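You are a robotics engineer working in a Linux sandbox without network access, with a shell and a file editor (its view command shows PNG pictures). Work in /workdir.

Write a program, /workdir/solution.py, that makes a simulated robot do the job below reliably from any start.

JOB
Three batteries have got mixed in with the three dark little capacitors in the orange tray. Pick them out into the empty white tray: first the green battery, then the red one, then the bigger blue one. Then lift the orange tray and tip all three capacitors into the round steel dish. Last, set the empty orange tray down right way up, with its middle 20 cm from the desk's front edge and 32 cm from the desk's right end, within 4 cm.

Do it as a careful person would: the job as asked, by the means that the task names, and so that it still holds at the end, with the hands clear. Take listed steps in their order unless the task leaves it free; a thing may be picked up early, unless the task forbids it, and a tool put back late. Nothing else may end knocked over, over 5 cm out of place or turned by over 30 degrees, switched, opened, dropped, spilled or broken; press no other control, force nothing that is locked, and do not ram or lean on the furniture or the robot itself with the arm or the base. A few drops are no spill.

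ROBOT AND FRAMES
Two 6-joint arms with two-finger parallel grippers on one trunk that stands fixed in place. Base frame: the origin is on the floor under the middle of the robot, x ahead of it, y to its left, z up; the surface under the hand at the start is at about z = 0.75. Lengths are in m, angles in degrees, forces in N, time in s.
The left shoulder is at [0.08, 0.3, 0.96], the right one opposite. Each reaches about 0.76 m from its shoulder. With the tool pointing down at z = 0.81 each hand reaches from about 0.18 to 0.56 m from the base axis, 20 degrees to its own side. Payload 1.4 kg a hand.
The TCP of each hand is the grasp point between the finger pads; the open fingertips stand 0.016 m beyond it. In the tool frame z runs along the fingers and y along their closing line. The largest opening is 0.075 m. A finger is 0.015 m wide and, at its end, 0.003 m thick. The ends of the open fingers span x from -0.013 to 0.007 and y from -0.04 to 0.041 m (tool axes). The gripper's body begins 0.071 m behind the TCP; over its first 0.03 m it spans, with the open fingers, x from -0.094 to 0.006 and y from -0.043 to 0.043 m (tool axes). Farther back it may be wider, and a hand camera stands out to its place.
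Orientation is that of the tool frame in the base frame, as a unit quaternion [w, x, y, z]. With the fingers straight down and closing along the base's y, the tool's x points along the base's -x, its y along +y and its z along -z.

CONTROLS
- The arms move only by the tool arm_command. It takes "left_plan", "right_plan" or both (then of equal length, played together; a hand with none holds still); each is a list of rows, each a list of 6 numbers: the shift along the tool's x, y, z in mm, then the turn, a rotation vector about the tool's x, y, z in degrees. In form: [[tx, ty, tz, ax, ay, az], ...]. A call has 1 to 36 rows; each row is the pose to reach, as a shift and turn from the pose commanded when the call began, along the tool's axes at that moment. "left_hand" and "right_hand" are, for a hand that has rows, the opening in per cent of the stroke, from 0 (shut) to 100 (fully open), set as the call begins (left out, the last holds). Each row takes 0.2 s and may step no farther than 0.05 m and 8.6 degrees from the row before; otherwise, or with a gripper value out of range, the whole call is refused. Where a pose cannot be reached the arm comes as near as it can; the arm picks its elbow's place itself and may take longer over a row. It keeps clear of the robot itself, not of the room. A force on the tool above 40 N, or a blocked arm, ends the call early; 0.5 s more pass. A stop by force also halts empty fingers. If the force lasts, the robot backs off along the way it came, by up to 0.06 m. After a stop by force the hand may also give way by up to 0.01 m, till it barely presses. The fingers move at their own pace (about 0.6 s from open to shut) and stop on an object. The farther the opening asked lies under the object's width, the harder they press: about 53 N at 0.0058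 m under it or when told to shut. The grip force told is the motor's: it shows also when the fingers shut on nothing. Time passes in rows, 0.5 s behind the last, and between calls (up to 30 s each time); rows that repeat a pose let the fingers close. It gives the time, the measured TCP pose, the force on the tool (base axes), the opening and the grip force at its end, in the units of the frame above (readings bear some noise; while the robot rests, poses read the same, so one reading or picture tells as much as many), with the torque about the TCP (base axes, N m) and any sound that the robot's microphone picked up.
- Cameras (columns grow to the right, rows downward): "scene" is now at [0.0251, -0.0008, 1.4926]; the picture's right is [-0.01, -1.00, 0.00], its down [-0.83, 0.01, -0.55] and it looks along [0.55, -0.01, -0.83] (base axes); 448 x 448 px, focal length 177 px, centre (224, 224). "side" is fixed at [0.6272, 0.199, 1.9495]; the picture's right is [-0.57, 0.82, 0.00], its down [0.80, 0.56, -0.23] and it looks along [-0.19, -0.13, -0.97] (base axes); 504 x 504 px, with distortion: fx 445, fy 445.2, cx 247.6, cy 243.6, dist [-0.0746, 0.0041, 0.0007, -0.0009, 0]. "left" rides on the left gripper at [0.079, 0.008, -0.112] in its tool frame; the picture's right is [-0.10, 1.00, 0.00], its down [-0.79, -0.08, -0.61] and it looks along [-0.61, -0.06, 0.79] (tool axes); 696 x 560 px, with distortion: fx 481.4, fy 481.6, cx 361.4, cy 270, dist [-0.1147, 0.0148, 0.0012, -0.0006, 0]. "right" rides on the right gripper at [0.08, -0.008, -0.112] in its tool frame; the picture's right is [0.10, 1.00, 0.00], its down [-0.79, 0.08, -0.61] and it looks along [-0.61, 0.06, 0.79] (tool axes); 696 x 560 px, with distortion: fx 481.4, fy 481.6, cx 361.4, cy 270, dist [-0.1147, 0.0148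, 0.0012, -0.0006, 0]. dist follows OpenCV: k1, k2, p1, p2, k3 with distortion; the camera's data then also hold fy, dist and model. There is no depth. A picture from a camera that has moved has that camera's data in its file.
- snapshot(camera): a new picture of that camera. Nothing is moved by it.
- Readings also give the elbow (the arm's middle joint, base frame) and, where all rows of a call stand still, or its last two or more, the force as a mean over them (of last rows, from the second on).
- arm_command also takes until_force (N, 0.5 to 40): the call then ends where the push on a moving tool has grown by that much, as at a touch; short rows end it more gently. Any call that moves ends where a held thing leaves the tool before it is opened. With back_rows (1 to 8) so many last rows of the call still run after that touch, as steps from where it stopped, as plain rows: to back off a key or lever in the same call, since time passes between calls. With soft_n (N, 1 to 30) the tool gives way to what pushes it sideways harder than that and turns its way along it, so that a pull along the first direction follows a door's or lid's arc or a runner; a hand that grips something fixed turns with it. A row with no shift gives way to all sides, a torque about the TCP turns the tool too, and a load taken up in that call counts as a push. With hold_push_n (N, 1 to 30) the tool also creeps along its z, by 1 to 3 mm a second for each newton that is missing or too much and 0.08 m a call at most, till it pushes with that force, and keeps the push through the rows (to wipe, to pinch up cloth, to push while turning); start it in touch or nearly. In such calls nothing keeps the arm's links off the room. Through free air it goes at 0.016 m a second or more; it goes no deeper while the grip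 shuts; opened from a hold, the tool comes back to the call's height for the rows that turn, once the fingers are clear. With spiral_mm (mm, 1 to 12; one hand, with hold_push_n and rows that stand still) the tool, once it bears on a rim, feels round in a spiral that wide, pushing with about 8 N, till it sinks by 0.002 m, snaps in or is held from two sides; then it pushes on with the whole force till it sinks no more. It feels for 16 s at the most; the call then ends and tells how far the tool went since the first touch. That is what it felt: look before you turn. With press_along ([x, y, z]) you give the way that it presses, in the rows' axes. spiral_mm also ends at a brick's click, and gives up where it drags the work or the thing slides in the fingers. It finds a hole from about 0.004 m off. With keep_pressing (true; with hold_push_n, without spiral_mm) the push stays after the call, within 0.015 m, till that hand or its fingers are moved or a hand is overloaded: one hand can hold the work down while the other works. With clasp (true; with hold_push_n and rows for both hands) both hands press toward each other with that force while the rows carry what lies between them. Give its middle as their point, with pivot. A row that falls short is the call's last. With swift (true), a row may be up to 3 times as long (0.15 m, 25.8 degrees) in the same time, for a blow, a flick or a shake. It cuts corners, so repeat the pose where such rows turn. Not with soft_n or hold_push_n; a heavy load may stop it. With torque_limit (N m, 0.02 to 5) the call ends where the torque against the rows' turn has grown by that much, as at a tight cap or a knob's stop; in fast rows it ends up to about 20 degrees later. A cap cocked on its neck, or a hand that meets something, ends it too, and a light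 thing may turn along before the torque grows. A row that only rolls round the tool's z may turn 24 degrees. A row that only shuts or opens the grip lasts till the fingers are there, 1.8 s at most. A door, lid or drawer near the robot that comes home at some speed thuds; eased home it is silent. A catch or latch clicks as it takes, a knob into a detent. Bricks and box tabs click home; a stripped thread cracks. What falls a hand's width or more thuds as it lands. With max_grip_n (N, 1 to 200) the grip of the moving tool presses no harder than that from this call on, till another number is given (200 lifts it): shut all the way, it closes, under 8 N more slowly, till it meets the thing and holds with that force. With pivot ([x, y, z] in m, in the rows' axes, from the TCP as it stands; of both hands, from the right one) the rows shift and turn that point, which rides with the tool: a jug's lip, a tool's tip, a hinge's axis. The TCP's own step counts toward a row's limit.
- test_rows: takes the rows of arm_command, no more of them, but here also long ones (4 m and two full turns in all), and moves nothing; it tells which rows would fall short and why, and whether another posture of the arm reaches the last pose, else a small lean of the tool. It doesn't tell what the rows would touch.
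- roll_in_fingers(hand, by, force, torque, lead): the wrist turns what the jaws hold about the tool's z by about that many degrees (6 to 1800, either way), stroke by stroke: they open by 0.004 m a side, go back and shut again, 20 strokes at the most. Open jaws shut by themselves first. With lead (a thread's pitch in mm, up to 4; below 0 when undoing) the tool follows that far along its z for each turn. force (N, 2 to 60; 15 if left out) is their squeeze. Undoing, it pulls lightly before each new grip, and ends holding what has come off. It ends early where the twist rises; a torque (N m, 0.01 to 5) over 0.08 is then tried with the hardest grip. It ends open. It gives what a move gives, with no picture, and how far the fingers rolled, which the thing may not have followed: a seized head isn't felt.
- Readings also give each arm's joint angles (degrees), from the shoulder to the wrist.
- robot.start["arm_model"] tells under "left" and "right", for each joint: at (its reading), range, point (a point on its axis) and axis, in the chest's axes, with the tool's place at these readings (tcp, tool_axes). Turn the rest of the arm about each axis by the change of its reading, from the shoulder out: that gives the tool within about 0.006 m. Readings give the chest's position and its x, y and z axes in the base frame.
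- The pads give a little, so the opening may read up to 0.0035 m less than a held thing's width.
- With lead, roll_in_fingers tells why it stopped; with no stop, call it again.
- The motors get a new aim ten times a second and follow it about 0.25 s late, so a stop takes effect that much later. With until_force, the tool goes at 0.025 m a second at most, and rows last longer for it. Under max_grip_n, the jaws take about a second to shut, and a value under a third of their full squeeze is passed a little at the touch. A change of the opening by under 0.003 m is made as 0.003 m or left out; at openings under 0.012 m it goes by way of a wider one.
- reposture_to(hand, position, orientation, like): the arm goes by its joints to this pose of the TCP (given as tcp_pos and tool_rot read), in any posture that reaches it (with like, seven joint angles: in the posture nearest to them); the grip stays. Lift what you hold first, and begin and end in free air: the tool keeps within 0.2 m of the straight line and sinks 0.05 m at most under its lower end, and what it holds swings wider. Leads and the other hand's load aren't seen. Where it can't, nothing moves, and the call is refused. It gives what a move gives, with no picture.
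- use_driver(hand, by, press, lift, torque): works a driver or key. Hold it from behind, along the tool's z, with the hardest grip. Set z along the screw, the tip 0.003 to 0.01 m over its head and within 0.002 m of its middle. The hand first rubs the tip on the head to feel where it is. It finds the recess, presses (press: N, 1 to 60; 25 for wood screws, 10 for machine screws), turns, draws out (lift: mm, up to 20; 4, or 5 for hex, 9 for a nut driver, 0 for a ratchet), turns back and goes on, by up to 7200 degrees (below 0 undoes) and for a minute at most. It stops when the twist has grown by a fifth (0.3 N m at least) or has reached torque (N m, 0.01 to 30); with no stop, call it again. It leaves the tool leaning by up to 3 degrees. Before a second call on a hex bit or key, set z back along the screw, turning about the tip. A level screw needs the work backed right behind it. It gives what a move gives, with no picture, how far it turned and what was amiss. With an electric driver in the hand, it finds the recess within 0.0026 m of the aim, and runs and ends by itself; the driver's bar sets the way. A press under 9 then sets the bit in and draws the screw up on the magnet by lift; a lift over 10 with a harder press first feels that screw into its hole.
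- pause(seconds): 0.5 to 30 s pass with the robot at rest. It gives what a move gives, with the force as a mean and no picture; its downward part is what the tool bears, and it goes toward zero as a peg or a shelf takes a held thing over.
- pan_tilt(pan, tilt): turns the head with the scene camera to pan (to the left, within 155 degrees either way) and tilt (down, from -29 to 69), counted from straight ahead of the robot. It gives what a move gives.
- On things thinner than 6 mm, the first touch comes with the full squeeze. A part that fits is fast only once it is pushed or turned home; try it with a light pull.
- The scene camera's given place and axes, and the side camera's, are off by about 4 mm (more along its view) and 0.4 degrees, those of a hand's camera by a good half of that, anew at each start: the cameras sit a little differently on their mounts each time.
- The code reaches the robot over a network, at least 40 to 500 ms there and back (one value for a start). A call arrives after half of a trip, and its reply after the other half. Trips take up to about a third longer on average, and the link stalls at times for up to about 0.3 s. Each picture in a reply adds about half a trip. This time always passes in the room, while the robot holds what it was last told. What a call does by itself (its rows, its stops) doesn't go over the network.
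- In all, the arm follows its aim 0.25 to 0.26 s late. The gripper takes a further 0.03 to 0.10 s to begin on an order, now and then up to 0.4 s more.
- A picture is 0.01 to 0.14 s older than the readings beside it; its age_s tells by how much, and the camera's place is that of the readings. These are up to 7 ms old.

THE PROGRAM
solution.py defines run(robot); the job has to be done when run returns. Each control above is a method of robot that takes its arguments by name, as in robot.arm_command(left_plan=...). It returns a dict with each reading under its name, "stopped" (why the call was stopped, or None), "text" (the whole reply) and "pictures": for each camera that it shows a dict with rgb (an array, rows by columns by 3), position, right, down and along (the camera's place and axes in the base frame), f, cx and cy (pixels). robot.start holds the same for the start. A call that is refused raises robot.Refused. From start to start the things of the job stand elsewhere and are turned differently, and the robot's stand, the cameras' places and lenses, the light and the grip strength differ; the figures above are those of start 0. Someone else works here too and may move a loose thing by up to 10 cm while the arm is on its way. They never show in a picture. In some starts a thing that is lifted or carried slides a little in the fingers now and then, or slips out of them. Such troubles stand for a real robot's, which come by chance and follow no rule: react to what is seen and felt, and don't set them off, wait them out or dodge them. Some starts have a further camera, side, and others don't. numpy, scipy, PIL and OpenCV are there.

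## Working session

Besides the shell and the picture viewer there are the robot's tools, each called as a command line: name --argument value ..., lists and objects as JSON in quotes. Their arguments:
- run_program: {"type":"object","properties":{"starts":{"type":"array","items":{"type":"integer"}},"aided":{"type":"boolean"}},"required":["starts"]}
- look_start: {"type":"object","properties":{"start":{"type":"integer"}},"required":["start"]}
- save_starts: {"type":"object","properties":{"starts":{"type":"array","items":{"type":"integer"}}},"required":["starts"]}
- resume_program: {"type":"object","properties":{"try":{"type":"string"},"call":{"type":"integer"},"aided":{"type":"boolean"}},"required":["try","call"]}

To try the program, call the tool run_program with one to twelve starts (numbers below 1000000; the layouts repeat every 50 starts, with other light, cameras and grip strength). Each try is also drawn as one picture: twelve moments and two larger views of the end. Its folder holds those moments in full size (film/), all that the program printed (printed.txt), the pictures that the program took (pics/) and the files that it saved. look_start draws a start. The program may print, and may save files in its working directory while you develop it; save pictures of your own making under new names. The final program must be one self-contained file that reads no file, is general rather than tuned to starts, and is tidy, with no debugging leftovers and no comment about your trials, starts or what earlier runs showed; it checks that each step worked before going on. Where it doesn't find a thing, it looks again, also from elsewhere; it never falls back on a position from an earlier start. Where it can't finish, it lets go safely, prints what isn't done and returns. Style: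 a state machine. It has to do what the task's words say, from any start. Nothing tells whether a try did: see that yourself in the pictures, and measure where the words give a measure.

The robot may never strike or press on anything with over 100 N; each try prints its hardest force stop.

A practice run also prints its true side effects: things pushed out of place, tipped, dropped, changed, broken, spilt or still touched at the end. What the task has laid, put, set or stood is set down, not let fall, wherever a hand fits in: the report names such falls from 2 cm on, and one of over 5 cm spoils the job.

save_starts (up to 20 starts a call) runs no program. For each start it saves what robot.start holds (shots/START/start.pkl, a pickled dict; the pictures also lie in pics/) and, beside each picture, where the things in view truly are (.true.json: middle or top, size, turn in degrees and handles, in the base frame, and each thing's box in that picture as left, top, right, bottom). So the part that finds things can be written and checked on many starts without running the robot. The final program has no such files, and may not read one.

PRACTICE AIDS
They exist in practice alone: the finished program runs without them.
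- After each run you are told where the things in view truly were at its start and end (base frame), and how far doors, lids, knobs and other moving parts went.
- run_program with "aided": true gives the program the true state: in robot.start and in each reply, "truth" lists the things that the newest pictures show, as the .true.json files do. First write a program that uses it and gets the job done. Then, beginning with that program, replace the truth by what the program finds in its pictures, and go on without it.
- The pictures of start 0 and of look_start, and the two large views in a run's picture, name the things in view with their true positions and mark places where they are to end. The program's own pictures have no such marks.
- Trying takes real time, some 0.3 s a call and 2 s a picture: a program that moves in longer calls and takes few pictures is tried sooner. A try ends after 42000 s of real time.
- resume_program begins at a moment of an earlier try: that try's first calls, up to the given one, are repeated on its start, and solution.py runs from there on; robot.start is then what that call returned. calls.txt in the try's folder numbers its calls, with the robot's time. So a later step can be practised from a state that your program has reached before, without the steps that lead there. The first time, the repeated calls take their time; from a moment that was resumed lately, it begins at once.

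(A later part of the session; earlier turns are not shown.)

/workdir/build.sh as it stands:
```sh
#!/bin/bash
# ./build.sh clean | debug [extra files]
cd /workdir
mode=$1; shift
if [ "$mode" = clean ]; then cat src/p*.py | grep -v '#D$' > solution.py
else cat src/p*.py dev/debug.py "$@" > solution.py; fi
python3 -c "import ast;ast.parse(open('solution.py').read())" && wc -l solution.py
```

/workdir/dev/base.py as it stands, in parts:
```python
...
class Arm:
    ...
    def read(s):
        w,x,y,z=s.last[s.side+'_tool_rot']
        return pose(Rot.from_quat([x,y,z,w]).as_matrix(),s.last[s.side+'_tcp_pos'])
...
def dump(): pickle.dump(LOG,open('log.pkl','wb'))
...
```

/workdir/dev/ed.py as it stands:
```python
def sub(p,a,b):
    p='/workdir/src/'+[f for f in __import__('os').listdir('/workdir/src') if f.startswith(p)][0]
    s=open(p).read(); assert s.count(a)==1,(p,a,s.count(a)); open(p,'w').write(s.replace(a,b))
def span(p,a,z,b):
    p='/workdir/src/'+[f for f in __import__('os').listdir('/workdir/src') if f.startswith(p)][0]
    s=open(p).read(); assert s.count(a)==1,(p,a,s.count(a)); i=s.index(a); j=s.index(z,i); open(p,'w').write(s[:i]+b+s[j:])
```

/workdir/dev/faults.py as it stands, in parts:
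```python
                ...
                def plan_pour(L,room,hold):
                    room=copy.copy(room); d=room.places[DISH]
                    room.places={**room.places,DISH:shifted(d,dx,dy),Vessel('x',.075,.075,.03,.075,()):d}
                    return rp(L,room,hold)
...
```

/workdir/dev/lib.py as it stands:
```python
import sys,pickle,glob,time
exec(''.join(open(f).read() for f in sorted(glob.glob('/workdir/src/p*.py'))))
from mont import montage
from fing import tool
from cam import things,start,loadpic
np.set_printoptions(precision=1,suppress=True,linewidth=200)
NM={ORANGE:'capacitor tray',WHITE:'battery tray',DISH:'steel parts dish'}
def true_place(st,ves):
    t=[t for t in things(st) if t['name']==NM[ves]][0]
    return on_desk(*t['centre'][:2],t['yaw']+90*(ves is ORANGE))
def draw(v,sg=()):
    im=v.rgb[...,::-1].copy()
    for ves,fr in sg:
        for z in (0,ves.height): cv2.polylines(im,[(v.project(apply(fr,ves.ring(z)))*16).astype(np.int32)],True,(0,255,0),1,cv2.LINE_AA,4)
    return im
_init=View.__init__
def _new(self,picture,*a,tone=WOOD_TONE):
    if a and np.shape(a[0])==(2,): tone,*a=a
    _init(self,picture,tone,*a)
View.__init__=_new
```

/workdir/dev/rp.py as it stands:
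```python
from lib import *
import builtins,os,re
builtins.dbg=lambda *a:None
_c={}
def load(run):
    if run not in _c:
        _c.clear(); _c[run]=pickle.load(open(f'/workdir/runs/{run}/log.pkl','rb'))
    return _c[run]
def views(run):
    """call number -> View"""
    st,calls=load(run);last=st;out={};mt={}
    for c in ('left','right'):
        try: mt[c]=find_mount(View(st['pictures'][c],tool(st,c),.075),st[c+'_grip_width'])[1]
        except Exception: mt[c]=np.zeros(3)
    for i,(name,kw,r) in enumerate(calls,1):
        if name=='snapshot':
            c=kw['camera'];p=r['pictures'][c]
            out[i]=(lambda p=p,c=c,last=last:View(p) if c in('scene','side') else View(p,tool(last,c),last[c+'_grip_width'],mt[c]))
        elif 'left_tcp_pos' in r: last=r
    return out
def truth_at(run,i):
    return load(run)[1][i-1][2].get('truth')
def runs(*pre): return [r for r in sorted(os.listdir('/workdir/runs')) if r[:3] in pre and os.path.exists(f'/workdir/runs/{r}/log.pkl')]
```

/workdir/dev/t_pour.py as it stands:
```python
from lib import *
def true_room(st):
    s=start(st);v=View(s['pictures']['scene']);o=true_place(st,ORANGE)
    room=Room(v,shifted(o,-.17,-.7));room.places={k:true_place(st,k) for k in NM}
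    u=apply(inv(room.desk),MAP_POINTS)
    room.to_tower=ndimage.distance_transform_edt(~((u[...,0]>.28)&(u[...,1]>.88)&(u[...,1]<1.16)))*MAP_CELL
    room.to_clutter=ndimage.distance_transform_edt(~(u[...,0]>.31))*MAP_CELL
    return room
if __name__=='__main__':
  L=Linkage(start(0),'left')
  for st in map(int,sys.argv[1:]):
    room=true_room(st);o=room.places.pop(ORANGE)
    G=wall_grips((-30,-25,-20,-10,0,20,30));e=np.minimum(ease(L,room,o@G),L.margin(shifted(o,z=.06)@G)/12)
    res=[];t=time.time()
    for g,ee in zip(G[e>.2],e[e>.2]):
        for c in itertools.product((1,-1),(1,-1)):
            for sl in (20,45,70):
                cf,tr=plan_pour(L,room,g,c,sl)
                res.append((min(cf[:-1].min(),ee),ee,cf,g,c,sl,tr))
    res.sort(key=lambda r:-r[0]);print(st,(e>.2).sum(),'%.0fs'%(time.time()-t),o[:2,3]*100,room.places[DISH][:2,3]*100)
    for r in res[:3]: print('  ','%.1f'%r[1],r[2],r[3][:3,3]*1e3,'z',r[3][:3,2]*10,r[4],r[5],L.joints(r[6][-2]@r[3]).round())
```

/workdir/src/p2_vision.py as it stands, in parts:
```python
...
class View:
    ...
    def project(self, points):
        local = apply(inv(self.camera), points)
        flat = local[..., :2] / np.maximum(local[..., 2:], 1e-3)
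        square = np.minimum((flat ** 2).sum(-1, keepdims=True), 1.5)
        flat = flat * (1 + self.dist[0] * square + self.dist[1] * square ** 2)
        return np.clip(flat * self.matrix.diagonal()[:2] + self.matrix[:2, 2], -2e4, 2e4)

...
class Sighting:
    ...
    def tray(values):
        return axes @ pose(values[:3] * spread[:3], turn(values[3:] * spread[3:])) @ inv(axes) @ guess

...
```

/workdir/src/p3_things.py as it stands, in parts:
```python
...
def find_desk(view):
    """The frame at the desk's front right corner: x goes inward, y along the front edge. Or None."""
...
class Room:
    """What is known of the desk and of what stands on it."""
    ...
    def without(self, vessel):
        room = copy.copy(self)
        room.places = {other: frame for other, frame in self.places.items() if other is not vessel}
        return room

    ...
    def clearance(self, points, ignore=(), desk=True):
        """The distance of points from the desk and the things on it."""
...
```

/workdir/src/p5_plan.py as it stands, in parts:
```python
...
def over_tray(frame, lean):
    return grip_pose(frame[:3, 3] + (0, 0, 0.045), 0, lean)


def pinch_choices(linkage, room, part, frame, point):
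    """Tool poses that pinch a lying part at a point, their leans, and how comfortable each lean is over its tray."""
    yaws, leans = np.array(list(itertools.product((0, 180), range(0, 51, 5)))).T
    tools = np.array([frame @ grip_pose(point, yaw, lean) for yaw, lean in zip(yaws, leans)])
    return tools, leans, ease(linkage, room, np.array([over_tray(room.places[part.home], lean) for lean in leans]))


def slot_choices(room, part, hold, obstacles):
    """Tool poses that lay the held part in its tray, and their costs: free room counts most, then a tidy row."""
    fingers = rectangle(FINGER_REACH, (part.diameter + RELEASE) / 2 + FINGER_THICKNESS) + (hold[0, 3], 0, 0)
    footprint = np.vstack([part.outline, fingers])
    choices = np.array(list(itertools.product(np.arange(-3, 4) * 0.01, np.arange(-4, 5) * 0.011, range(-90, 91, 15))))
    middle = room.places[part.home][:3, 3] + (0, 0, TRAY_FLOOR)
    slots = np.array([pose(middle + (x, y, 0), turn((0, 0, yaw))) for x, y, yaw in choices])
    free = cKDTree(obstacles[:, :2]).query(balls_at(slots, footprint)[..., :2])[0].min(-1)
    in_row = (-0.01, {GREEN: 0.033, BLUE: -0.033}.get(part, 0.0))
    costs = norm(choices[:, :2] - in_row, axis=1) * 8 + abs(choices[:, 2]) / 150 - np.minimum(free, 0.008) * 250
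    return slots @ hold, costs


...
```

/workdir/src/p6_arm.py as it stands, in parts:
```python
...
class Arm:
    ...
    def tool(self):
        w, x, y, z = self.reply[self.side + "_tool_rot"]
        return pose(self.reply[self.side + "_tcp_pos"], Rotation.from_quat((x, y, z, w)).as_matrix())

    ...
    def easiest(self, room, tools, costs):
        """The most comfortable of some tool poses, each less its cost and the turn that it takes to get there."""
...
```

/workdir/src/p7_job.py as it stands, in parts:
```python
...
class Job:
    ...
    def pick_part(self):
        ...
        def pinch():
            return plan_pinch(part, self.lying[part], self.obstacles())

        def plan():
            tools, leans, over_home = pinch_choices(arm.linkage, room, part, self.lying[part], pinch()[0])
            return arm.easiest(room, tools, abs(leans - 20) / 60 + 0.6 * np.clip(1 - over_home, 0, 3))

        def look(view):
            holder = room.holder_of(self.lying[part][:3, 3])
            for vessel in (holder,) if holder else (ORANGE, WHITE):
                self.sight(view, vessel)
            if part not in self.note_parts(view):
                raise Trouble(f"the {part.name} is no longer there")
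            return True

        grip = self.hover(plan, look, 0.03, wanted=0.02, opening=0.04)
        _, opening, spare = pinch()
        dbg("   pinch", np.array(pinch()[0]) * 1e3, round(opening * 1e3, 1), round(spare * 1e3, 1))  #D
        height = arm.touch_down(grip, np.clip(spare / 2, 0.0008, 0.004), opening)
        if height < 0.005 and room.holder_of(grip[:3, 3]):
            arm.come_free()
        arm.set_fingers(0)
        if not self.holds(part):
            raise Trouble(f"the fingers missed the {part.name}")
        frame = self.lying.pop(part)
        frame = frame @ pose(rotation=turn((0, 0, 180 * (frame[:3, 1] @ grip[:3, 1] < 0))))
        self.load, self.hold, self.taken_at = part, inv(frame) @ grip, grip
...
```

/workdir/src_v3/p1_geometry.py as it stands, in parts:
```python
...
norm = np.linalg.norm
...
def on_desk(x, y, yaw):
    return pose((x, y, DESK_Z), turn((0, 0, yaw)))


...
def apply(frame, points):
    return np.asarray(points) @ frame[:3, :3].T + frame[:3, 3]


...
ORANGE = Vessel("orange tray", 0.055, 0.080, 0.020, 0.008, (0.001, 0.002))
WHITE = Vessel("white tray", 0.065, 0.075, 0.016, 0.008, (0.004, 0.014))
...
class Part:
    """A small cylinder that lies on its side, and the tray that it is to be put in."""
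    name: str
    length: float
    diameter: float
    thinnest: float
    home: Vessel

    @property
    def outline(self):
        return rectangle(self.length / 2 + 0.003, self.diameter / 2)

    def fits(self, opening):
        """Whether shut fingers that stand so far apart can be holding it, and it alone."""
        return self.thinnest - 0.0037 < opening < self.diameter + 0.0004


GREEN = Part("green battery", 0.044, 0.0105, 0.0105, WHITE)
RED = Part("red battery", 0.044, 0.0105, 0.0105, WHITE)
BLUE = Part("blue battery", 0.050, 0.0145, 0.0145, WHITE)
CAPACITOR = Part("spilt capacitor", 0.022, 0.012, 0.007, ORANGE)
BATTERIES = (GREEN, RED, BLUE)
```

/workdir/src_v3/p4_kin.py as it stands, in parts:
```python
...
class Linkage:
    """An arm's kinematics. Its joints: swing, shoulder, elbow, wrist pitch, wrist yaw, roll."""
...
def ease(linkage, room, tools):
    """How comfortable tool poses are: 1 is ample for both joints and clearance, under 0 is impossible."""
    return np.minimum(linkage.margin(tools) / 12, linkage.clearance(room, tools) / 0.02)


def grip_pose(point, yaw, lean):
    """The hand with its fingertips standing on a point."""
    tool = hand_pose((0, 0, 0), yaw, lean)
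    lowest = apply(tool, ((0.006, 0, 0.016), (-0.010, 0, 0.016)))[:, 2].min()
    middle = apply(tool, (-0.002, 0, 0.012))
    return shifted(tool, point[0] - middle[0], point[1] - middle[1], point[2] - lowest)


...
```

```bash
cd /workdir/dev; cat faults.py mkexp.py; cat t_stray.py | head -30
```

```text
# fault injection for practice only
def experiment(robot):
    dish=[t for t in robot.start['truth'] if t['name']=='steel parts dish'][0]['centre']
    mode=min(MODES.items(),key=lambda kv:norm(np.array(kv[0])-dish[:2]))[1]
    print('FAULT',mode); dbg('FAULT',mode)
    kind,*args=mode.split(','); done=[]
    global plan_pour
    if kind=='left':      # first pour stops early
        real=Job.pour; rp=plan_pour
        def pour(self):
            global plan_pour
            if not done:
                done.append(1); n=int(args[0])
                plan_pour=lambda *a:(lambda w,t:(w,[t[0],t[0]]+t[:n]))(*rp(*a))
            try: return real(self)
            finally: plan_pour=rp
        Job.pour=pour
    if kind=='late':      # as spill, and nothing is searched for until the tray is at its goal
        kind='spill'; rs=Job.search_desk; was=[]
        def search(self):
            if self.put_away: was.append(1)
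            if was: return rs(self)
            self.desk_searched=True; return self.choose_step
        Job.search_desk=search
    if kind=='spill':     # first pour is beside the dish
        real=Job.pour; rp=plan_pour
        def pour(self):
            global plan_pour
            if not done:
                done.append(1); dx,dy=float(args[0]),float(args[1])
                def plan_pour(L,room,hold):
                    room=copy.copy(room); d=room.places[DISH]
                    room.places={**room.places,DISH:shifted(d,dx,dy),Vessel('x',.075,.075,.03,.075,()):d}
                    return rp(L,room,hold)
            try: return real(self)
            finally: plan_pour=rp
        Job.pour=pour
    if kind=='drop':      # a battery falls part way to the white tray
        real=Job.place_part
        def place(self):
            if not done and self.part.name[0]==args[0]:
                done.append(1); arm=self.arm; f=float(args[1])
                d=(self.room.places[WHITE]-arm.aim)[:2,3]*f
                arm.move(shifted(arm.aim,*d)); arm.set_fingers(0.03); arm.set_fingers(0)
            return real(self)
        Job.place_part=place
    if kind=='tray':      # the full tray falls on its way
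        real=Job.pour
        def pour(self):
            if not done:
                done.append(1); arm=self.arm
                arm.move(shifted(arm.aim,*map(float,args))); arm.set_fingers(0.03); arm.set_fingers(0)
            return real(self)
        Job.pour=pour
    if kind=='lean':      # the tray is let fall with its middle at a place near the dish; state; dx, dy from the dish
        name=args[0]; real=getattr(Job,name)
        def fall(self):
            if not done and (name=='pour' or self.emptied and self.arm is getattr(self,args[3])):
                done.append(1); arm=self.arm
                tray=arm.aim@inv(self.hold); d=self.room.places[DISH][:2,3]+(float(args[1]),float(args[2]))
                if name=='pour' or args[3]=='right':
                    spot=on_desk(*d,yaw_of(tray))
                else: spot=on_desk(*d,yaw_of(self.taken_at@inv(self.hold)))
                arm.travel(self.room,shifted(spot@self.hold,z=0.075),tray_load(self.hold)); arm.set_fingers(0.03); arm.set_fingers(0)
                raise Trouble('injected fall')
            return real(self)
        setattr(Job,name,fall)
    if kind=='giveup':    # a state always fails
        def fail(self): raise Trouble('injected')
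        setattr(Job,args[0],fail)
    _run(robot)
def _wall(robot,which,along):
    job=Job(robot); job.survey(); arm=job.arm; part={'g':GREEN,'b':BLUE}[which]; sgn=1 if which=='g' else -1
    job.part=part; job.locate_battery()
    T=job.room.places[ORANGE]; T=T@pose(rotation=turn((0,0,180*(abs(yaw_of(T))>90))))
    f=job.lying[part]; g=shifted(grip_pose(f[:3,3],0,20),y=-sgn*0.017)
    arm.travel(job.room,shifted(g,z=.03),opening=0.0); arm.touch_down(g,0.002); arm.come_free()
    d=0.077-part.diameter-0.004-sgn*(g[1,3]-T[1,3])+0.001
    arm.move(shifted(arm.aim,y=sgn*d),step=0.002); arm.move(shifted(arm.aim,y=-sgn*.005)); arm.rise(.05)
    dbg('PUSHED')
    for k in range(4):
        try:
            job.survey(); job.locate_battery(); job.pick_part(); print('picked at try',k+1); return
        except Trouble as t:
            print(t); dbg('TROUBLE',t); job.recover()
_exp=experiment
def experiment(robot):
    dish=[t for t in robot.start['truth'] if t['name']=='steel parts dish'][0]['centre']
    mode=min(MODES.items(),key=lambda kv:norm(np.array(kv[0])-dish[:2]))[1].split(',')
    return _wall(robot,mode[1],0) if mode[0]=='wall' else _exp(robot)
import sys,json,glob,subprocess
m={}
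for a in sys.argv[1:]:
    s,mode=a.split(':')
    for f in glob.glob(f'/workdir/shots/{int(s)%50}/pics/*scene*.true.json'):
        d=json.load(open(f)); d=d['things'] if isinstance(d,dict) and 'things' in d else d
        m[tuple([t for t in d if t['name']=='steel parts dish'][0]['centre'][:2])]=mode
open('/tmp/extra.py','w').write(f'MODES={m!r}\n'+open('/workdir/dev/faults.py').read())
print(m); subprocess.run(['/workdir/build.sh','debug','/tmp/extra.py'])
from t_pour import *
rows=[]
for st in range(0,50,2):
    s=start(st); room=true_room(st); u=apply(inv(room.desk),MAP_POINTS)
    room.to_tower=beside_and_over(.275-u[...,0],.882-u[...,1])-.015
    room.places[ORANGE]=room.goal; d=room.places[DISH][:3,3]; res=[]
    for side in ('left','right'):
        L=Linkage(s,side); best=[]
        for lean in (20,35,50):
            tools,c=slot_choices(room,CAPACITOR,grip_pose((0,0,0),0,lean),room.walls()); best.append(ease(L,room,tools[c<np.percentile(c,60)]).max())
        pk=[]
        for dy in (.13,.2):
            pk.append(np.median([ease(L,room,np.array([on_desk(d[0],d[1]+dy,a)@grip_pose((0,0,0),y,l) for y in (0,180) for l in range(0,51,10)])).max() for a in (0,45,90,135)]))
        res+=best+pk
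    print(st,(d[:2]*100).round(),(room.goal[:2,3]*100).round(),'L place',np.round(res[:3],1),'pick',np.round(res[3:5],1),'R place',np.round(res[5:8],1),'pick',np.round(res[8:],1))
```

```bash
cd /workdir/dev; cat > z3.py <<'E'
from ed import *
span('p5','def pinch_choices(','def slot_choices','''def pinch_choices(linkage, room, part, frame, point):
    """Tool poses that pinch a lying part at a point, their costs, and how comfortable each lean is over its tray."""
    skews = (0, 20, -20, 40, -40) if part is CAPACITOR else (0,)  # a capacitor is short enough to be taken askew
    skews, yaws, leans = np.array(list(itertools.product(skews, (0, 180), range(0, 51, 5)))).T
    tools = np.array([frame @ grip_pose(point, yaw, lean) for yaw, lean in zip(yaws + skews, leans)])
    over_home = ease(linkage, room, np.array([over_tray(room.places[part.home], lean) for lean in leans]))
    return tools, (abs(leans - 20) + abs(skews)) / 60 + 0.6 * np.clip(1 - over_home, 0, 3), over_home


''')
sub('p7','''            tools, leans, over_home = pinch_choices(arm.linkage, room, part, self.lying[part], pinch()[0])
            return arm.easiest(room, tools, abs(leans - 20) / 60 + 0.6 * np.clip(1 - over_home, 0, 3))
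''','''            return arm.easiest(room, *pinch_choices(arm.linkage, room, part, self.lying[part], pinch()[0])[:2])
''')
sub('p7','''        _, opening, spare = pinch()
''','''        _, opening, spare = pinch()
        opening += abs(self.lying[part][:3, 0] @ grip[:3, 1]) * part.length / 2
''')
sub('p1','''    thinnest: float
''','''    widths: tuple  # the least and the most that it measures between the fingers
''')
sub('p1','self.thinnest - 0.0037 < opening < self.diameter + 0.0004','self.widths[0] - 0.0037 < opening < self.widths[1] + 0.0004')
sub('p1','0.044, 0.0105, 0.0105, WHITE)\nRED','0.044, 0.0105, (0.0105, 0.0105), WHITE)\nRED')
sub('p1','0.044, 0.0105, 0.0105, WHITE)\nBLUE','0.044, 0.0105, (0.0105, 0.0105), WHITE)\nBLUE')
sub('p1','0.050, 0.0145, 0.0145,','0.050, 0.0145, (0.0145, 0.0145),')
sub('p1','0.022, 0.012, 0.007,','0.022, 0.012, (0.007, 0.024),')
E
cat ed.py; ./py z3.py; grep -n "def slot_choices" -B12 ../src/p5*
cat > t_reach.py <<'E'
from rp import *
for run in ('037_start116','037_start103'):
    st,calls=load(run); vs=views(run)
    v=vs[min(vs)](); room=Room(v,find_desk(v)); Ls={s:Linkage(st,s) for s in('left','right')}
    print(run, room.desk[:2,3]*1e3,[p[:2,3]*1e3 for p in room.places.values()])
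    for dep in (.28,.24,.2,.16,.12,.08,.04):
        row=''
        for y in np.arange(.45,-.31,-.05):
            p=apply(room.desk,(dep,y-room.desk[1,3],0)); L=Ls['left' if p[1]>-.05 else 'right']
            if room.without(ORANGE).clearance(p[None],desk=False)[0]<0 : row+='  .. '; continue
            a=b=0
            for yaw in range(0,180,20):
                t,_,_=pinch_choices(L,room,CAPACITOR,on_desk(*p[:2],yaw),(0,0,0)); e=ease(L,room,t)
                a+=e[:22].max()>.2; b+=e.max()>.2
            row+=f'  {a}{b} '
        print(dep,row)
E
./py t_reach.py
```

```text
def sub(p,a,b):
    p='/workdir/src/'+[f for f in __import__('os').listdir('/workdir/src') if f.startswith(p)][0]
    s=open(p).read(); assert s.count(a)==1,(p,a,s.count(a)); open(p,'w').write(s.replace(a,b))
def span(p,a,z,b):
    p='/workdir/src/'+[f for f in __import__('os').listdir('/workdir/src') if f.startswith(p)][0]
    s=open(p).read(); assert s.count(a)==1,(p,a,s.count(a)); i=s.index(a); j=s.index(z,i); open(p,'w').write(s[:i]+b+s[j:])
23-    return grip_pose(frame[:3, 3] + (0, 0, 0.045), 0, lean)
24-
25-
26-def pinch_choices(linkage, room, part, frame, point):
27-    """Tool poses that pinch a lying part at a point, their costs, and how comfortable each lean is over its tray."""
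28-    skews = (0, 20, -20, 40, -40) if part is CAPACITOR else (0,)  # a capacitor is short enough to be taken askew
29-    skews, yaws, leans = np.array(list(itertools.product(skews, (0, 180), range(0, 51, 5)))).T
30-    tools = np.array([frame @ grip_pose(point, yaw, lean) for yaw, lean in zip(yaws + skews, leans)])
31-    over_home = ease(linkage, room, np.array([over_tray(room.places[part.home], lean) for lean in leans]))
32-    return tools, (abs(leans - 20) + abs(skews)) / 60 + 0.6 * np.clip(1 - over_home, 0, 3), over_home
33-
34-
35:def slot_choices(room, part, hold, obstacles):
037_start116 [ 342.8 -549.8] [array([515.1, 152.8]), array([498. , 352.9]), array([457.6, -25. ])]
0.28   ..   ..   ..   00   59   69   69   48   37   15   37   48   59   69   79   79 
0.24   ..   ..   ..   48   99   89   79   79   69   59   69   79   79   89   99   99 
0.2   79   ..   ..   99   99   99   99   99   89   69   89   99   99   99   99   99 
0.16   99   ..   ..   ..   99   99   99   99   99   ..   ..   99   99   99   99   99 
0.12   99   ..   ..   ..   99   99   99   99   ..   ..   ..   99   99   99   99   99 
0.08   99   99   ..   99   99   99   99   99   99   ..   ..   99   99   99   99   99 
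0.04   99   99   99   99   99   99   99   99   99   99   99   99   99   99   99   99 
037_start103 [ 410. -546.] [array([578.2, 157.5]), array([584.2, 378. ]), array([551.8, -51.7])]
0.28   ..   ..   ..   00   37   48   26   00   00   00   00   15   26   37   59   59 
0.24   15   ..   ..   37   48   69   69   59   37   15   00   37   48   59   69   79 
0.2   69   ..   ..   69   79   89   79   69   59   48   ..   69   79   79   89   79 
0.16   89   ..   ..   99   99   99   99   79   69   ..   ..   ..   99   99   99   99 
0.12   99   ..   ..   99   99   99   99   99   89   ..   ..   ..   99   99   99   99 
0.08   99   99   99   99   99   99   99   99   99   99   ..   99   99   99   99   99 
0.04   99   99   99   99   99   99   99   99   99   99   99   99   99   99   99   99 
```

```bash
cd /workdir/dev; python3 - <<'E'
s=open('faults.py').read()
s=s.replace("def plan_pour(L,room,hold):","def plan_pour(lips,L,room,hold):").replace("return rp(L,room,hold)","return rp(lips,L,room,hold)")
s=s.replace("    if kind=='left':","""    if kind=='skew':
        kind='spill'; global pinch_choices; pc=pinch_choices
        def pinch_choices(L,room,part,*a):
            t,c,o=pc(L,room,part,*a)
            if part is CAPACITOR: c=c+3*(np.arange(len(c))<66)
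            return t,c,o
    if kind=='left':""")
open('faults.py','w').write(s)
E
python3 mkexp.py 16:skew,0.03,0.17 22:skew,0.04,0.16 40:tray,0.0,-0.03,0.05 9:tray,0.0,-0.02,0.06
```

```text
1872 solution.py
{(0.466, -0.028): 'skew,0.03,0.17', (0.496, 0.019): 'skew,0.04,0.16', (0.557, 0.018): 'tray,0.0,-0.03,0.05', (0.512, -0.041): 'tray,0.0,-0.02,0.06'}
```

run_program --starts '[16,22,40,9]' --aided true

```text
start 16: the program ran to its end; ended at 790 s after 407 calls; force stops 0; side effects: none; picture: runs/038_start16/film.png
truly, at the start (base frame, m): small battery middle [0.505, 0.19, 0.759], turned 0.0 degrees; battery tray middle [0.503, 0.348, 0.758], turned 121.0 degrees; small battery middle [0.505, 0.15, 0.759], turned 0.0 degrees; aa battery middle [0.505, 0.11, 0.761], turned 0.0 degrees; capacitor tray middle [0.52, 0.15, 0.76], turned -90.0 degrees; steel parts dish middle [0.466, -0.028, 0.771], turned -83.0 degrees; capacitor middle [0.555, 0.199, 0.759], turned -90.0 degrees; capacitor middle [0.555, 0.114, 0.76], turned -90.0 degrees; bare desk strip top [0.48, 0.02, 0.75], turned -90.0 degrees; power resistor middle [0.686, -0.358, 0.758], turned -84.0 degrees; glass fuse middle [0.692, -0.252, 0.757], turned -98.0 degrees; power resistor middle [0.73, -0.36, 0.758], turned -89.0 degrees; blown fuse middle [0.732, -0.254, 0.757], turned -88.0 degrees; parts tray middle [0.735, -0.32, 0.758], turned -92.0 degrees; precision screwdriver middle [0.723, -0.471, 0.756], turned -6.0 degrees; case screw middle [0.702, 0.108, 0.756], turned 50.0 degrees
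truly, at the end (base frame, m): small battery middle [0.506, 0.381, 0.759], turned 1.0 degrees; battery tray middle [0.503, 0.348, 0.758], turned 121.0 degrees; small battery middle [0.501, 0.348, 0.759], turned 1.0 degrees; aa battery middle [0.487, 0.314, 0.761], turned 1.0 degrees; capacitor tray middle [0.547, -0.222, 0.76], turned 92.0 degrees; steel parts dish middle [0.466, -0.028, 0.771], turned -83.0 degrees; capacitor middle [0.468, 0.168, 0.755], turned -137.0 degrees; capacitor middle [0.431, -0.071, 0.77], turned -33.0 degrees; bare desk strip top [0.48, 0.02, 0.75], turned -90.0 degrees
FAULT skew,0.03,0.17
Trouble: the place for the hand does not stay put
Trouble: the place for the hand does not stay put
Trouble: the place for the hand does not stay put
Trouble: the place for the hand does not stay put
off goal [-7.3  8.7]
Not done: putting the spilt capacitor in the orange tray

start 22: the program ran to its end; ended at 664 s after 327 calls; force stops 1, the hardest at 40 N; side effects: none; picture: runs/038_start22/film.png
truly, at the start (base frame, m): small battery middle [0.505, 0.24, 0.759], turned 0.0 degrees; battery tray middle [0.512, 0.494, 0.758], turned -178.0 degrees; small battery middle [0.505, 0.2, 0.759], turned 0.0 degrees; aa battery middle [0.505, 0.16, 0.761], turned 0.0 degrees; capacitor tray middle [0.52, 0.2, 0.76], turned -90.0 degrees; steel parts dish middle [0.496, 0.019, 0.771], turned -177.0 degrees; capacitor middle [0.555, 0.249, 0.759], turned -90.0 degrees; capacitor middle [0.555, 0.164, 0.76], turned -90.0 degrees; bare desk strip top [0.48, 0.07, 0.75], turned -90.0 degrees; power resistor middle [0.686, -0.308, 0.758], turned -84.0 degrees; glass fuse middle [0.692, -0.202, 0.757], turned -98.0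 degrees; precision screwdriver middle [0.723, -0.421, 0.756], turned -6.0 degrees; power resistor middle [0.73, -0.31, 0.758], turned -89.0 degrees; parts tray middle [0.735, -0.27, 0.758], turned -92.0 degrees; precision screwdriver middle [0.733, -0.454, 0.756], turned 3.0 degrees; blown fuse middle [0.732, -0.204, 0.757], turned -88.0 degrees
truly, at the end (base frame, m): small battery middle [0.503, 0.522, 0.759], turned 2.0 degrees; battery tray middle [0.512, 0.494, 0.758], turned -178.0 degrees; small battery middle [0.506, 0.483, 0.759], turned 2.0 degrees; aa battery middle [0.503, 0.449, 0.761], turned 2.0 degrees; capacitor tray middle [0.555, -0.174, 0.76], turned 92.0 degrees; steel parts dish middle [0.496, 0.019, 0.771], turned -177.0 degrees; capacitor middle [0.495, 0.183, 0.755], turned -144.0 degrees; capacitor middle [0.476, 0.165, 0.754], turned -171.0 degrees; capacitor middle [0.491, 0.044, 0.77], turned -101.0 degrees; bare desk strip top [0.48, 0.07, 0.75], turned -90.0 degrees
truly, parts that move: computer power button slides from 0 (shut) to 2 (open) mm: -0 at the start, -0 to -0 on the way, -0 at the end
FAULT skew,0.04,0.16
Trouble: the orange tray has been moved
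Trouble: the spilt capacitor is no longer there
Trouble: the left arm was stopped in row 1 (left hand): the force on the tool passed its limit at 40 N (the readings are from after the stop); the commanded pose is now the measured one
Trouble: the place for the hand does not stay put
Trouble: the place for the hand does not stay put
Trouble: the place for the hand does not stay put
off goal [1.8 6.4]
Not done: putting the spilt capacitor in the orange tray

start 40: the program ran to its end; ended at 326 s after 207 calls; force stops 0; side effects: none; picture: runs/038_start40/film.png
truly, at the start (base frame, m): small battery middle [0.555, 0.24, 0.759], turned 0.0 degrees; battery tray middle [0.578, 0.4, 0.758], turned -171.0 degrees; small battery middle [0.555, 0.2, 0.759], turned 0.0 degrees; aa battery middle [0.555, 0.16, 0.761], turned 0.0 degrees; capacitor tray middle [0.57, 0.2, 0.76], turned -90.0 degrees; steel parts dish middle [0.557, 0.018, 0.771], turned 0.0 degrees; capacitor middle [0.605, 0.249, 0.759], turned -90.0 degrees; capacitor middle [0.608, 0.209, 0.758], turned -90.0 degrees; capacitor middle [0.605, 0.164, 0.76], turned -90.0 degrees; bare desk strip top [0.53, 0.07, 0.75], turned -90.0 degrees; power resistor middle [0.736, -0.308, 0.758], turned -84.0 degrees; precision screwdriver middle [0.773, -0.421, 0.756], turned -6.0 degrees; power resistor middle [0.78, -0.31, 0.758], turned -89.0 degrees; case screw middle [0.752, 0.158, 0.756], turned 50.0 degrees; parts tray middle [0.785, -0.27, 0.758], turned -92.0 degrees; precision screwdriver middle [0.783, -0.454, 0.756], turned 3.0 degrees
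truly, at the end (base frame, m): small battery middle [0.575, 0.435, 0.759], turned -3.0 degrees; battery tray middle [0.578, 0.4, 0.758], turned -170.0 degrees; small battery middle [0.575, 0.399, 0.759], turned -2.0 degrees; aa battery middle [0.563, 0.366, 0.761], turned -3.0 degrees; capacitor tray middle [0.597, -0.185, 0.76], turned -88.0 degrees; steel parts dish middle [0.557, 0.018, 0.771], turned 0.0 degrees; capacitor middle [0.525, 0.046, 0.769], turned -95.0 degrees; capacitor middle [0.603, 0.051, 0.768], turned -62.0 degrees; capacitor middle [0.575, 0.069, 0.77], turned -25.0 degrees; bare desk strip top [0.53, 0.07, 0.75], turned -90.0 degrees
FAULT tray,0.0,-0.03,0.05
Trouble: the orange tray is not seen in the hand
off goal [-3.  -0.7]
The job is done.

start 9: the program ran to its end; ended at 291 s after 171 calls; force stops 0; side effects: none; picture: runs/038_start9/film.png
truly, at the start (base frame, m): small battery middle [0.455, 0.19, 0.759], turned 0.0 degrees; battery tray middle [0.476, 0.402, 0.758], turned 164.0 degrees; small battery middle [0.455, 0.15, 0.759], turned 0.0 degrees; aa battery middle [0.455, 0.11, 0.761], turned 0.0 degrees; capacitor tray middle [0.47, 0.15, 0.76], turned -90.0 degrees; steel parts dish middle [0.512, -0.041, 0.771], turned 94.0 degrees; capacitor middle [0.505, 0.199, 0.759], turned -90.0 degrees; capacitor middle [0.508, 0.159, 0.758], turned -90.0 degrees; capacitor middle [0.505, 0.114, 0.76], turned -90.0 degrees; bare desk strip top [0.43, 0.02, 0.75], turned -90.0 degrees; power resistor middle [0.636, -0.358, 0.758], turned -84.0 degrees; glass fuse middle [0.642, -0.252, 0.757], turned -98.0 degrees; power resistor middle [0.68, -0.36, 0.758], turned -89.0 degrees; blown fuse middle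 [0.682, -0.254, 0.757], turned -88.0 degrees; parts tray middle [0.685, -0.32, 0.758], turned -92.0 degrees; precision screwdriver middle [0.673, -0.471, 0.756], turned -6.0 degrees
truly, at the end (base frame, m): small battery middle [0.473, 0.438, 0.759], turned 2.0 degrees; battery tray middle [0.477, 0.402, 0.758], turned 164.0 degrees; small battery middle [0.47, 0.405, 0.759], turned 2.0 degrees; aa battery middle [0.468, 0.371, 0.761], turned 2.0 degrees; capacitor tray middle [0.521, -0.233, 0.76], turned -87.0 degrees; steel parts dish middle [0.512, -0.041, 0.771], turned 94.0 degrees; capacitor middle [0.515, -0.055, 0.769], turned -165.0 degrees; capacitor middle [0.539, -0.025, 0.768], turned 155.0 degrees; capacitor middle [0.47, -0.038, 0.77], turned 106.0 degrees; bare desk strip top [0.43, 0.02, 0.75], turned -90.0 degrees; plastic jug middle [0.534, 0.687, 0.818], turned -10.0 degrees
FAULT tray,0.0,-0.02,0.06
Trouble: the orange tray is not seen in the hand
off goal [20.5  1.7]
The job is done.
```

```bash
cd /workdir; sed -n '/^SEARCH/,$p' runs/038_start16/dbg.txt | grep -v "snap\|sight\|held\|^  #.* [lr] n\|contents\|dish wood\|span\|POURERR\|grip" | sed 's/TRUE.*//' | cut -c1-150 | tr '\n' '|' | sed 's/  */ /g' | cut -c1-5000
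```

```text
SEARCH| parts |SURVEY|room [ 545.3 -226.4] [array([505.3, 349.1]), array([467.9, -33.8]), array([515.8, 125.2])] specks [[410.5 154. 750. ]]| parts r[505.6 337.4]6 b[495.5 305.4]2 |TAKE TRAY| miss [ 3.7 -1.4 6.8]|POUR| pour 0.8 9|SET DOWN| spot False [ 435.3 -226.9] 0| miss [ 3.5 -5.4 1. ]|CHECK TRAY|SEARCH| parts |SURVEY|room [ 545.3 -226.4] [array([505.3, 349.1]), array([463.8, -32.9]), array([ 433.3, -229.8])] specks [[492.1 228.4 750. ]| [463.1 172.2 750. ]| [414.8 155.1 750. ]]| parts r[505.3 344. ]1 g[511.1 377.4]1 b[492.7 310.8]-1 s[500.9 221.6]-2 |REACH left 3.73 -2.15|TAKE TRAY| miss [-1.2 -1.1 -1.3]|SET DOWN| spot False [493.6 113.4] 75| miss [5.4 6. 9.5]|CHECK TRAY|SEARCH| parts r[505.1 343.5]1 g[511. 377.]1 b[495.4 310.5]1 s[501.8 220.5]1 |REACH left 3.43 4.52|PICK spilt capacitor| parts s[502. 224.8]-1 | pinch [0. 0. 0.] 35.1 8.0| miss [ 0.7 0.4 -1.5]|PLACE spilt capacitor| parts | miss [ 4.3 -1.6 0.3]|SEARCH|SURVEY|room [ 545.3 -226.4] [array([505.3, 349.1]), array([463.8, -32.9]), array([495.1, 126.6])] specks []|TAKE TRAY| miss [ 1.4 0.2 -0.7]|POUR| pour 0.8 10|SET DOWN| spot False [473.5 133.3] 90| miss [ 7.6 -2.1 -0.4]|CHECK TRAY|SEARCH| parts |SURVEY|room [ 545.3 -226.4] [array([505.3, 349.1]), array([463.5, -36. ]), array([473.9, 120.5])] specks []|TAKE TRAY| miss [-0.1 0.9 -0.5]|SET DOWN| spot True [ 545.3 -226.4] 0| miss [ 3.2 -1. 2.9]|CHECK TRAY|SEARCH|SURVEY|room [ 545.3 -226.4] [array([505.3, 349.1]), array([463.5, -36. ]), array([ 550.1, -227.9])] specks [[460.3 169.6 750. ]| [413.1 156.8 750. ]| [399.9 150.2 750. ]]| parts r[504.5 339. ]1 b[494.1 306.7]1 s[423. 149.6]15 |REACH left 4.29 -4.2|TAKE TRAY| miss [3.3 0.4 0.1]|SET DOWN| spot False [553.8 73.7] 45| miss [3.3 2.3 3.7]|CHECK TRAY|SEARCH| parts b[491.1 304.4]2 s[419.1 147.2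]16 |REACH left 4.22 3.39|PICK spilt capacitor| parts s[418.2 152.3]161 | parts s[419.4 156.5]114 | parts s[417.8 151.2]148 | parts r[505. 334.6]21 b[490.8 301.8]10 s[420.2 148.8]16 |TROUBLE Trouble('the place for the hand does not stay put') |RECOVER|SURVEY|room [ 545.3 -226.4] [array([503.3, 342. ]), array([463.5, -36. ]), array([553.3, 81.3])] specks [[460.3 169.6 750. ]| [414. 157.7 750. ]| [399.9 150.2 750. ]]|SEARCH| parts b[491.4 304.3]2 s[422. 148.]15 |REACH left 4.19 3.58|PICK spilt capacitor| parts s[418.1 152.4]161 | parts s[420.5 154.6]109 | parts s[418.3 151.7]149 | parts r[501.7 334.9]18 b[490.1 301.4]9 s[415.9 147.8]10 |TROUBLE Trouble('the place for the hand does not stay put') |RECOVER|SURVEY|room [ 545.3 -226.4] [array([501.9, 341.8]), array([463.5, -36. ]), array([553.1, 81.5])] specks [[460.3 169.6 750. ]| [414.7 157. 750. ]| [399.9 150.2 750. ]]|SEARCH| parts b[491.4 304.1]2 s[418.1 146.9]10 |REACH left 4.19 3.59|PICK spilt capacitor| parts s[418.8 152.7]155 | parts s[420. 154.8]100 | parts s[417.5 152.8]140 | parts s[414.8 148.8]10 |TROUBLE Trouble('the place for the hand does not stay put') |RECOVER|SURVEY|room [ 545.3 -226.4] [array([503.7, 342.6]), array([463.5, -36. ]), array([554.2, 78.8])] specks [[460.3 169.6 750. ]| [414.7 157. 750. ]| [399.9 150.2 750. ]]|SEARCH| parts b[486.8 303.6]2 s[414.7 147.9]10 |REACH left 4.25 3.51|PICK spilt capacitor| parts s[416.9 153.2]156 | parts s[420.2 155.2]114 | parts s[416.8 152.3]148 | parts r[504. 336.7]19 b[491.4 303.2]9 s[456.9 161.2]1 |TROUBLE Trouble('the place for the hand does not stay put') |RECOVER|SURVEY|room [ 545.3 -226.4] [array([503.7, 342.9]), array([463.5, -36. ]), array([554.3, 80.8])] specks [[460.3 169.6 750. ]| [414. 157.7 750. ]| [399.9 150.2 750. ]]|TAKE TRAY| miss [ 3. -0.5 1.3]|POUR|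 pour 0.8 8|SET DOWN| spot False [473.5 133.3] -90| miss [-0.5 0.1 9.5]|CHECK TRAY|TAKE TRAY| miss [ 0.6 1.6 -0.4]|SET DOWN| spot True [ 545.3 -226.4] -180| miss [ 2.6 -1.1 2.7]|CHECK TRAY|SURVEY|room [ 545.3 -226.4] [array([503.7, 342.9]), array([463.9, -33.3]), array([ 551.1, -228.4])] specks [[454.6 167.5 750. ]| [416.8 159.3 750. ]]|
```

```bash
cd /workdir; sed -n '/^SEARCH/,$p' runs/038_start22/dbg.txt | grep -v "snap\|sight\|held\|^  #.* [lr] n\|contents\|dish wood\|span\|POURERR\|grip" | sed 's/TRUE.*//' | cut -c1-150 | tr '\n' '|' | sed 's/  */ /g' | cut -c1-4000; echo; grep -B14 "force on the tool" runs/038_start22/dbg.txt | head -18 | cut -c1-170
```

```text
SEARCH| parts |SURVEY|room [ 551. -182.] [array([516.9, 494.2]), array([497.8, 21.3]), array([ 542.5, -176. ])] specks [[537.4 221.9 750. ]| [463.9 186.9 750. ]| [467.1 162. 750. ]]| parts s[538.1 223.9]-1 |REACH left 3.92 -2.27|TAKE TRAY|TROUBLE Trouble('the orange tray has been moved') |RECOVER|SURVEY|room [ 551. -182.] [array([516.9, 494.2]), array([497.8, 21.3]), array([ 597.3, -195.1])] specks [[537. 221.9 750. ]| [463.9 186.9 750. ]| [467.1 162. 750. ]]|SEARCH| parts s[537.1 223.4]-1 |REACH left 3.95 -4.21|TAKE TRAY| miss [1. 0.1 1.2]|SET DOWN| spot False [421. 198.] 0| miss [5.6 5.8 5.2]|CHECK TRAY|SEARCH| parts s[538.9 224.2]-1 |REACH left 3.35 5.04|PICK spilt capacitor| parts s[539.2 230.5]155 | parts s[537.1 229.2]90 | pinch [0. 0. 0.] 35.1 8.0| miss [ 1.4 1. -0.6]|PLACE spilt capacitor| parts g[494.2 488.1]18 | parts g[489.3 486.6]22 | miss [ 1.1 -0.2 0.1]|SEARCH|SURVEY|room [ 551. -182.] [array([516.9, 494.2]), array([497.8, 21.3]), array([406.9, 212.4])] specks []|TAKE TRAY| miss [10.1 0.1 -4.8]|POUR| pour 0.8 10|SET DOWN| spot True [ 540.4 -171.4] 0| miss [ 1.5 -0.4 -3. ]|CHECK TRAY|SEARCH|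 parts s[473.1 165.3]23 |REACH left 3.26 -2.39|TAKE TRAY| miss [-0.7 -0.1 3.4]|SET DOWN| spot False [ 421. -142.] 180| miss [0.5 1.6 1.8]|CHECK TRAY|SEARCH| parts s[462.9 184.6]19 |REACH left 3.76 3.18|PICK spilt capacitor| parts s[457.5 193.8]-1 | parts |TROUBLE Trouble('the spilt capacitor is no longer there') |RECOVER|SURVEY|room [ 551. -182.] [array([516.9, 494.2]), array([497.8, 21.4]), array([ 396.7, -132.5])] specks [[463.2 183.5 750. ]| [467.1 162. 750. ]]|SEARCH| parts s[461.7 183.8]16 |REACH left 3.76 3.3|PICK spilt capacitor| parts s[460.2 191.6]11 | pinch [0. 0. 0.] 35.1 8.0| miss [-0.5 0.8 -1.5]|TROUBLE Bump('the left arm was stopped in row 1 (left hand): the force on the tool passed its limit at 40 N (the readings are from after the stop); th|RECOVER|SURVEY|room [ 551. -182.] [array([516.9, 494.2]), array([497.8, 21.4]), array([ 396.7, -132.5])] specks [[487.7 176. 750. ]| [467.1 162. 750. ]]|SEARCH| parts s[466.8 162. ]-1 |REACH left 3.43 3.3|PICK spilt capacitor| parts s[465.9 170. ]145 | parts s[469.9 169.7]106 | parts s[470.5 164.2]58 | parts s[469.9 167.1]97 |TROUBLE Trouble('the place for the hand does not stay put') |RECOVER|SURVEY|room [ 551. -182.] [array([516.9, 494.2]), array([497.8, 21.4]), array([ 406.4, -131.9])] specks [[487.7 176. 750. ]| [467.1 162. 750. ]]|SEARCH| parts s[463.4 162.6]2 |REACH left 3.44 3.34|PICK spilt capacitor| parts s[465.7 171.5]149 | parts s[469.2 169.7]109 | parts s[470.9 165. ]58 | parts s[469.9 167.4]95 |TROUBLE Trouble('the place for the hand does not stay put') |RECOVER|SURVEY|room [ 551. -182.] [array([516.9, 494.2]), array([497.8, 21.4]), array([ 407.7, -130.5])] specks [[487.6 176.4 750. ]| [467.1 162. 750. ]]|SEARCH| parts s[468.3 162.6]-1 |REACH left 3.43 3.36|PICK spilt capacitor| parts s[466.5 171.8]148 | parts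 s[469.5 169.4]109 | parts s[470.4 163.5]59 | parts s[469.9 167.7]92 |TROUBLE Trouble('the place for the hand does not stay put') |RECOVER|SURVEY|room [ 551. -182.] [array([516.9, 494.2]), array([497.8, 21.4]), array([ 408.4, -130.2])] specks [[487.7 176. 750. ]| [467.1 162. 750. ]]|TAKE TRAY| miss [0.4 0.1 2.4]|SET DOWN| spot True [ 551. -182.] 180| miss [1.8 0.8 6.2]|CHECK TRAY|SURVEY|room [ 551. -182.] [array([516.9, 494.2]), array([497.8, 21.4]), array([ 557.7, -179.3])] specks [[487.6 176.4 750. ]| [467.1 162. 750. ]]|

  #246 snap left
   parts s[461.7 183.8]16 TRUE [503. 522. 759.]2 [506. 483. 759.]2 [503. 449. 761.]2
REACH left 3.76 3.3
PICK spilt capacitor
  #247 l n5 t508.4 aim[455.5 186.6 795.6] lag[-1.2 -0.9  3.9] [-0.1 -0.5  0.6] w40.0 F[0.3 0.  2.1] m63 
  #248 snap left
   sight orange tray None TRUE [ 420. -138.  760.] 93.0 0
   sight white tray None TRUE [512. 494. 758.] -178.0 0
   parts s[460.2 191.6]11 TRUE [503. 522. 759.]2 [506. 483. 759.]2 [503. 449. 761.]2
   pinch [0. 0. 0.] 35.1 8.0
  #249 l n4 t511.3 aim[452.5 194.8 780.6] lag[-3.2 -0.5  2.1] [ 0.1 -0.   0.2] w35.0 F[ 0.1 -1.2  0.8] m65 
  #250 l n6 t513.5 aim[455.6 195.3 755.6] lag[-3.6  0.3  8.5] [0.2 0.  0.6] w35.0 F[-5.8  0.7  6. ] m65 
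   miss [-0.5  0.8 -1.5]
  #251 l n2 t515.0 aim[455.6 195.3 766.1] lag[-3.8  0.3 -1.3] [0.3 0.3 0.6] w35.0 F[-3.2  0.7 -0.6] m65 
  #252 l n4 t516.4 aim[455.6 195.3 766.1] lag[-2.5 -0.7  1.3] [0.1 0.3 0.3] w13.4 F[-0.2 -0.6  0.2] m65 stopped in row 1 (left hand): the force on the tool passed its lim
TROUBLE Bump('the left arm was stopped in row 1 (left hand): the force on the tool passed its limit at 40 N (the readings are from after the stop); the commanded pose is 
```

```bash
cd /workdir/dev; cat > strays.py <<'E'
from rp import *
# collect hand pictures with capacitors on the desk
out=[]
for run in runs('016','020','026','027','028','029','030','031','037','038'):
    st,calls=load(run); vs=views(run)
    for k,f in vs.items():
        name,kw,r=calls[k-1]
        if kw['camera'] not in('left','right'): continue
        T=[t for t in r.get('truth') or [] if t['name']=='capacitor' and 'centre' in t and t['centre'][2]<.7575]
        if not T: continue
        v=f()
        T=[t for t in T if norm(v.camera[:3,3]-t['centre'])<.3]
        if T: out.append((run,k,kw['camera'],T))
pickle.dump(out,open('strays.pkl','wb')); print(len(out))
import collections
print(collections.Counter((o[0],max(t['size']),t['yaw']) for o in out for t in o[3]))
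print(out[0][3])
E
./py strays.py
```

```text
330
Counter({('027_start22', 0.03, 13.0): 50, ('038_start16', 0.03, 20.0): 49, ('027_start22', 0.038, 83.0): 38, ('038_start16', 0.038, -137.0): 38, ('026_start22', 0.03, 110.0): 22, ('031_start40', 0.03, 74.0): 22, ('030_start40', 0.038, 164.0): 20, ('038_start22', 0.038, -151.0): 19, ('028_start22', 0.03, 18.0): 15, ('038_start22', 0.03, -166.0): 15, ('038_start22', 0.038, -144.0): 15, ('038_start22', 0.03, -171.0): 15, ('026_start22', 0.043, 150.0): 14, ('029_start22', 0.03, 99.0): 14, ('029_start40', 0.03, 89.0): 14, ('030_start40', 0.043, -76.0): 14, ('029_start22', 0.043, -157.0): 13, ('029_start22', 0.038, -13.0): 11, ('029_start40', 0.038, -162.0): 11, ('016_start35', 0.043, 176.0): 10, ('028_start22', 0.038, 154.0): 10, ('028_start22', 0.043, -29.0): 10, ('030_start22', 0.038, -86.0): 10, ('038_start16', 0.043, 5.0): 9, ('027_start36', 0.038, -138.0): 8, ('031_start40', 0.043, -59.0): 8, ('031_start40', 0.03, 86.0): 8, ('030_start22', 0.043, 117.0): 7, ('038_start16', 0.038, -135.0): 7, ('027_start36', 0.03, -14.0): 6, ('030_start40', 0.03, -36.0): 6, ('037_start116', 0.038, -92.0): 6, ('027_start36', 0.043, -159.0): 5, ('031_start40', 0.03, 72.0): 5, ('038_start16', 0.038, -136.0): 5, ('038_start22', 0.038, -152.0): 5, ('038_start22', 0.043, 5.0): 5, ('026_start22', 0.038, 6.0): 4, ('028_start22', 0.043, -54.0): 4, ('029_start22', 0.038, -14.0): 4, ('020_start43', 0.03, -158.0): 2, ('020_start43', 0.03, -176.0): 2, ('020_start43', 0.03, 170.0): 2, ('026_start22', 0.038, 3.0): 2, ('026_start36', 0.038, 11.0): 2, ('027_start22', 0.043, 173.0): 2, ('029_start40', 0.038, -163.0): 2, ('026_start36', 0.043, -128.0): 1, ('026_start36', 0.043, -129.0): 1, ('027_start36', 0.043, -157.0): 1, ('029_start22', 0.043, -159.0): 1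, ('029_start40', 0.038, -170.0): 1, ('030_start40', 0.043, -61.0): 1})
[{'name': 'capacitor', 'centre': [0.653, 0.006, 0.756], 'size': [0.043, 0.012, 0.012], 'yaw': 176.0, 'tilt': 180, 'foot_top_z': [0.75, 0.762]}]
```

```bash
cd /workdir/dev; cat > strays2.py <<'E'
from rp import *
S=pickle.load(open('strays.pkl','rb')); data=[]
cur=None
for run,k,cam,T in S:
    if run!=cur: st,calls=load(run); vs=views(run); cur=run; seen=set()
    v=vs[k]()
    key=tuple((v.tool[:3].ravel()*(np.array([8,8,8,60]*3))).round())
    if key in seen: continue
    seen.add(key); data.append((run,k,v,T))
pickle.dump([(r,k,v.__dict__,T) for r,k,v,T in data],open('/tmp/strayviews.pkl','wb')); print(len(data))
rng=np.random.default_rng(1); tiles=[]
for i in rng.permutation(len(data)):
    run,k,v,T=data[i]; t=T[rng.integers(len(T))]
    c=v.project(np.array(t['centre'])); 
    if not(60<c[0]<636 and 60<c[1]<500): continue
    im=cv2.getRectSubPix(v.rgb[...,::-1].copy(),(200,200),tuple(map(float,c)))
    cv2.putText(im,f"{run[:3]}_{run[9:]}#{k} {t['size'][1]*1e3:.0f}",(2,12),0,.4,(0,0,255),1); tiles.append(im)
    if len(tiles)==24: break
cv2.imwrite('m1.png',np.vstack([np.hstack(tiles[i:i+6]) for i in range(0,24,6)]))
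E
./py strays2.py
```

```text
230
```

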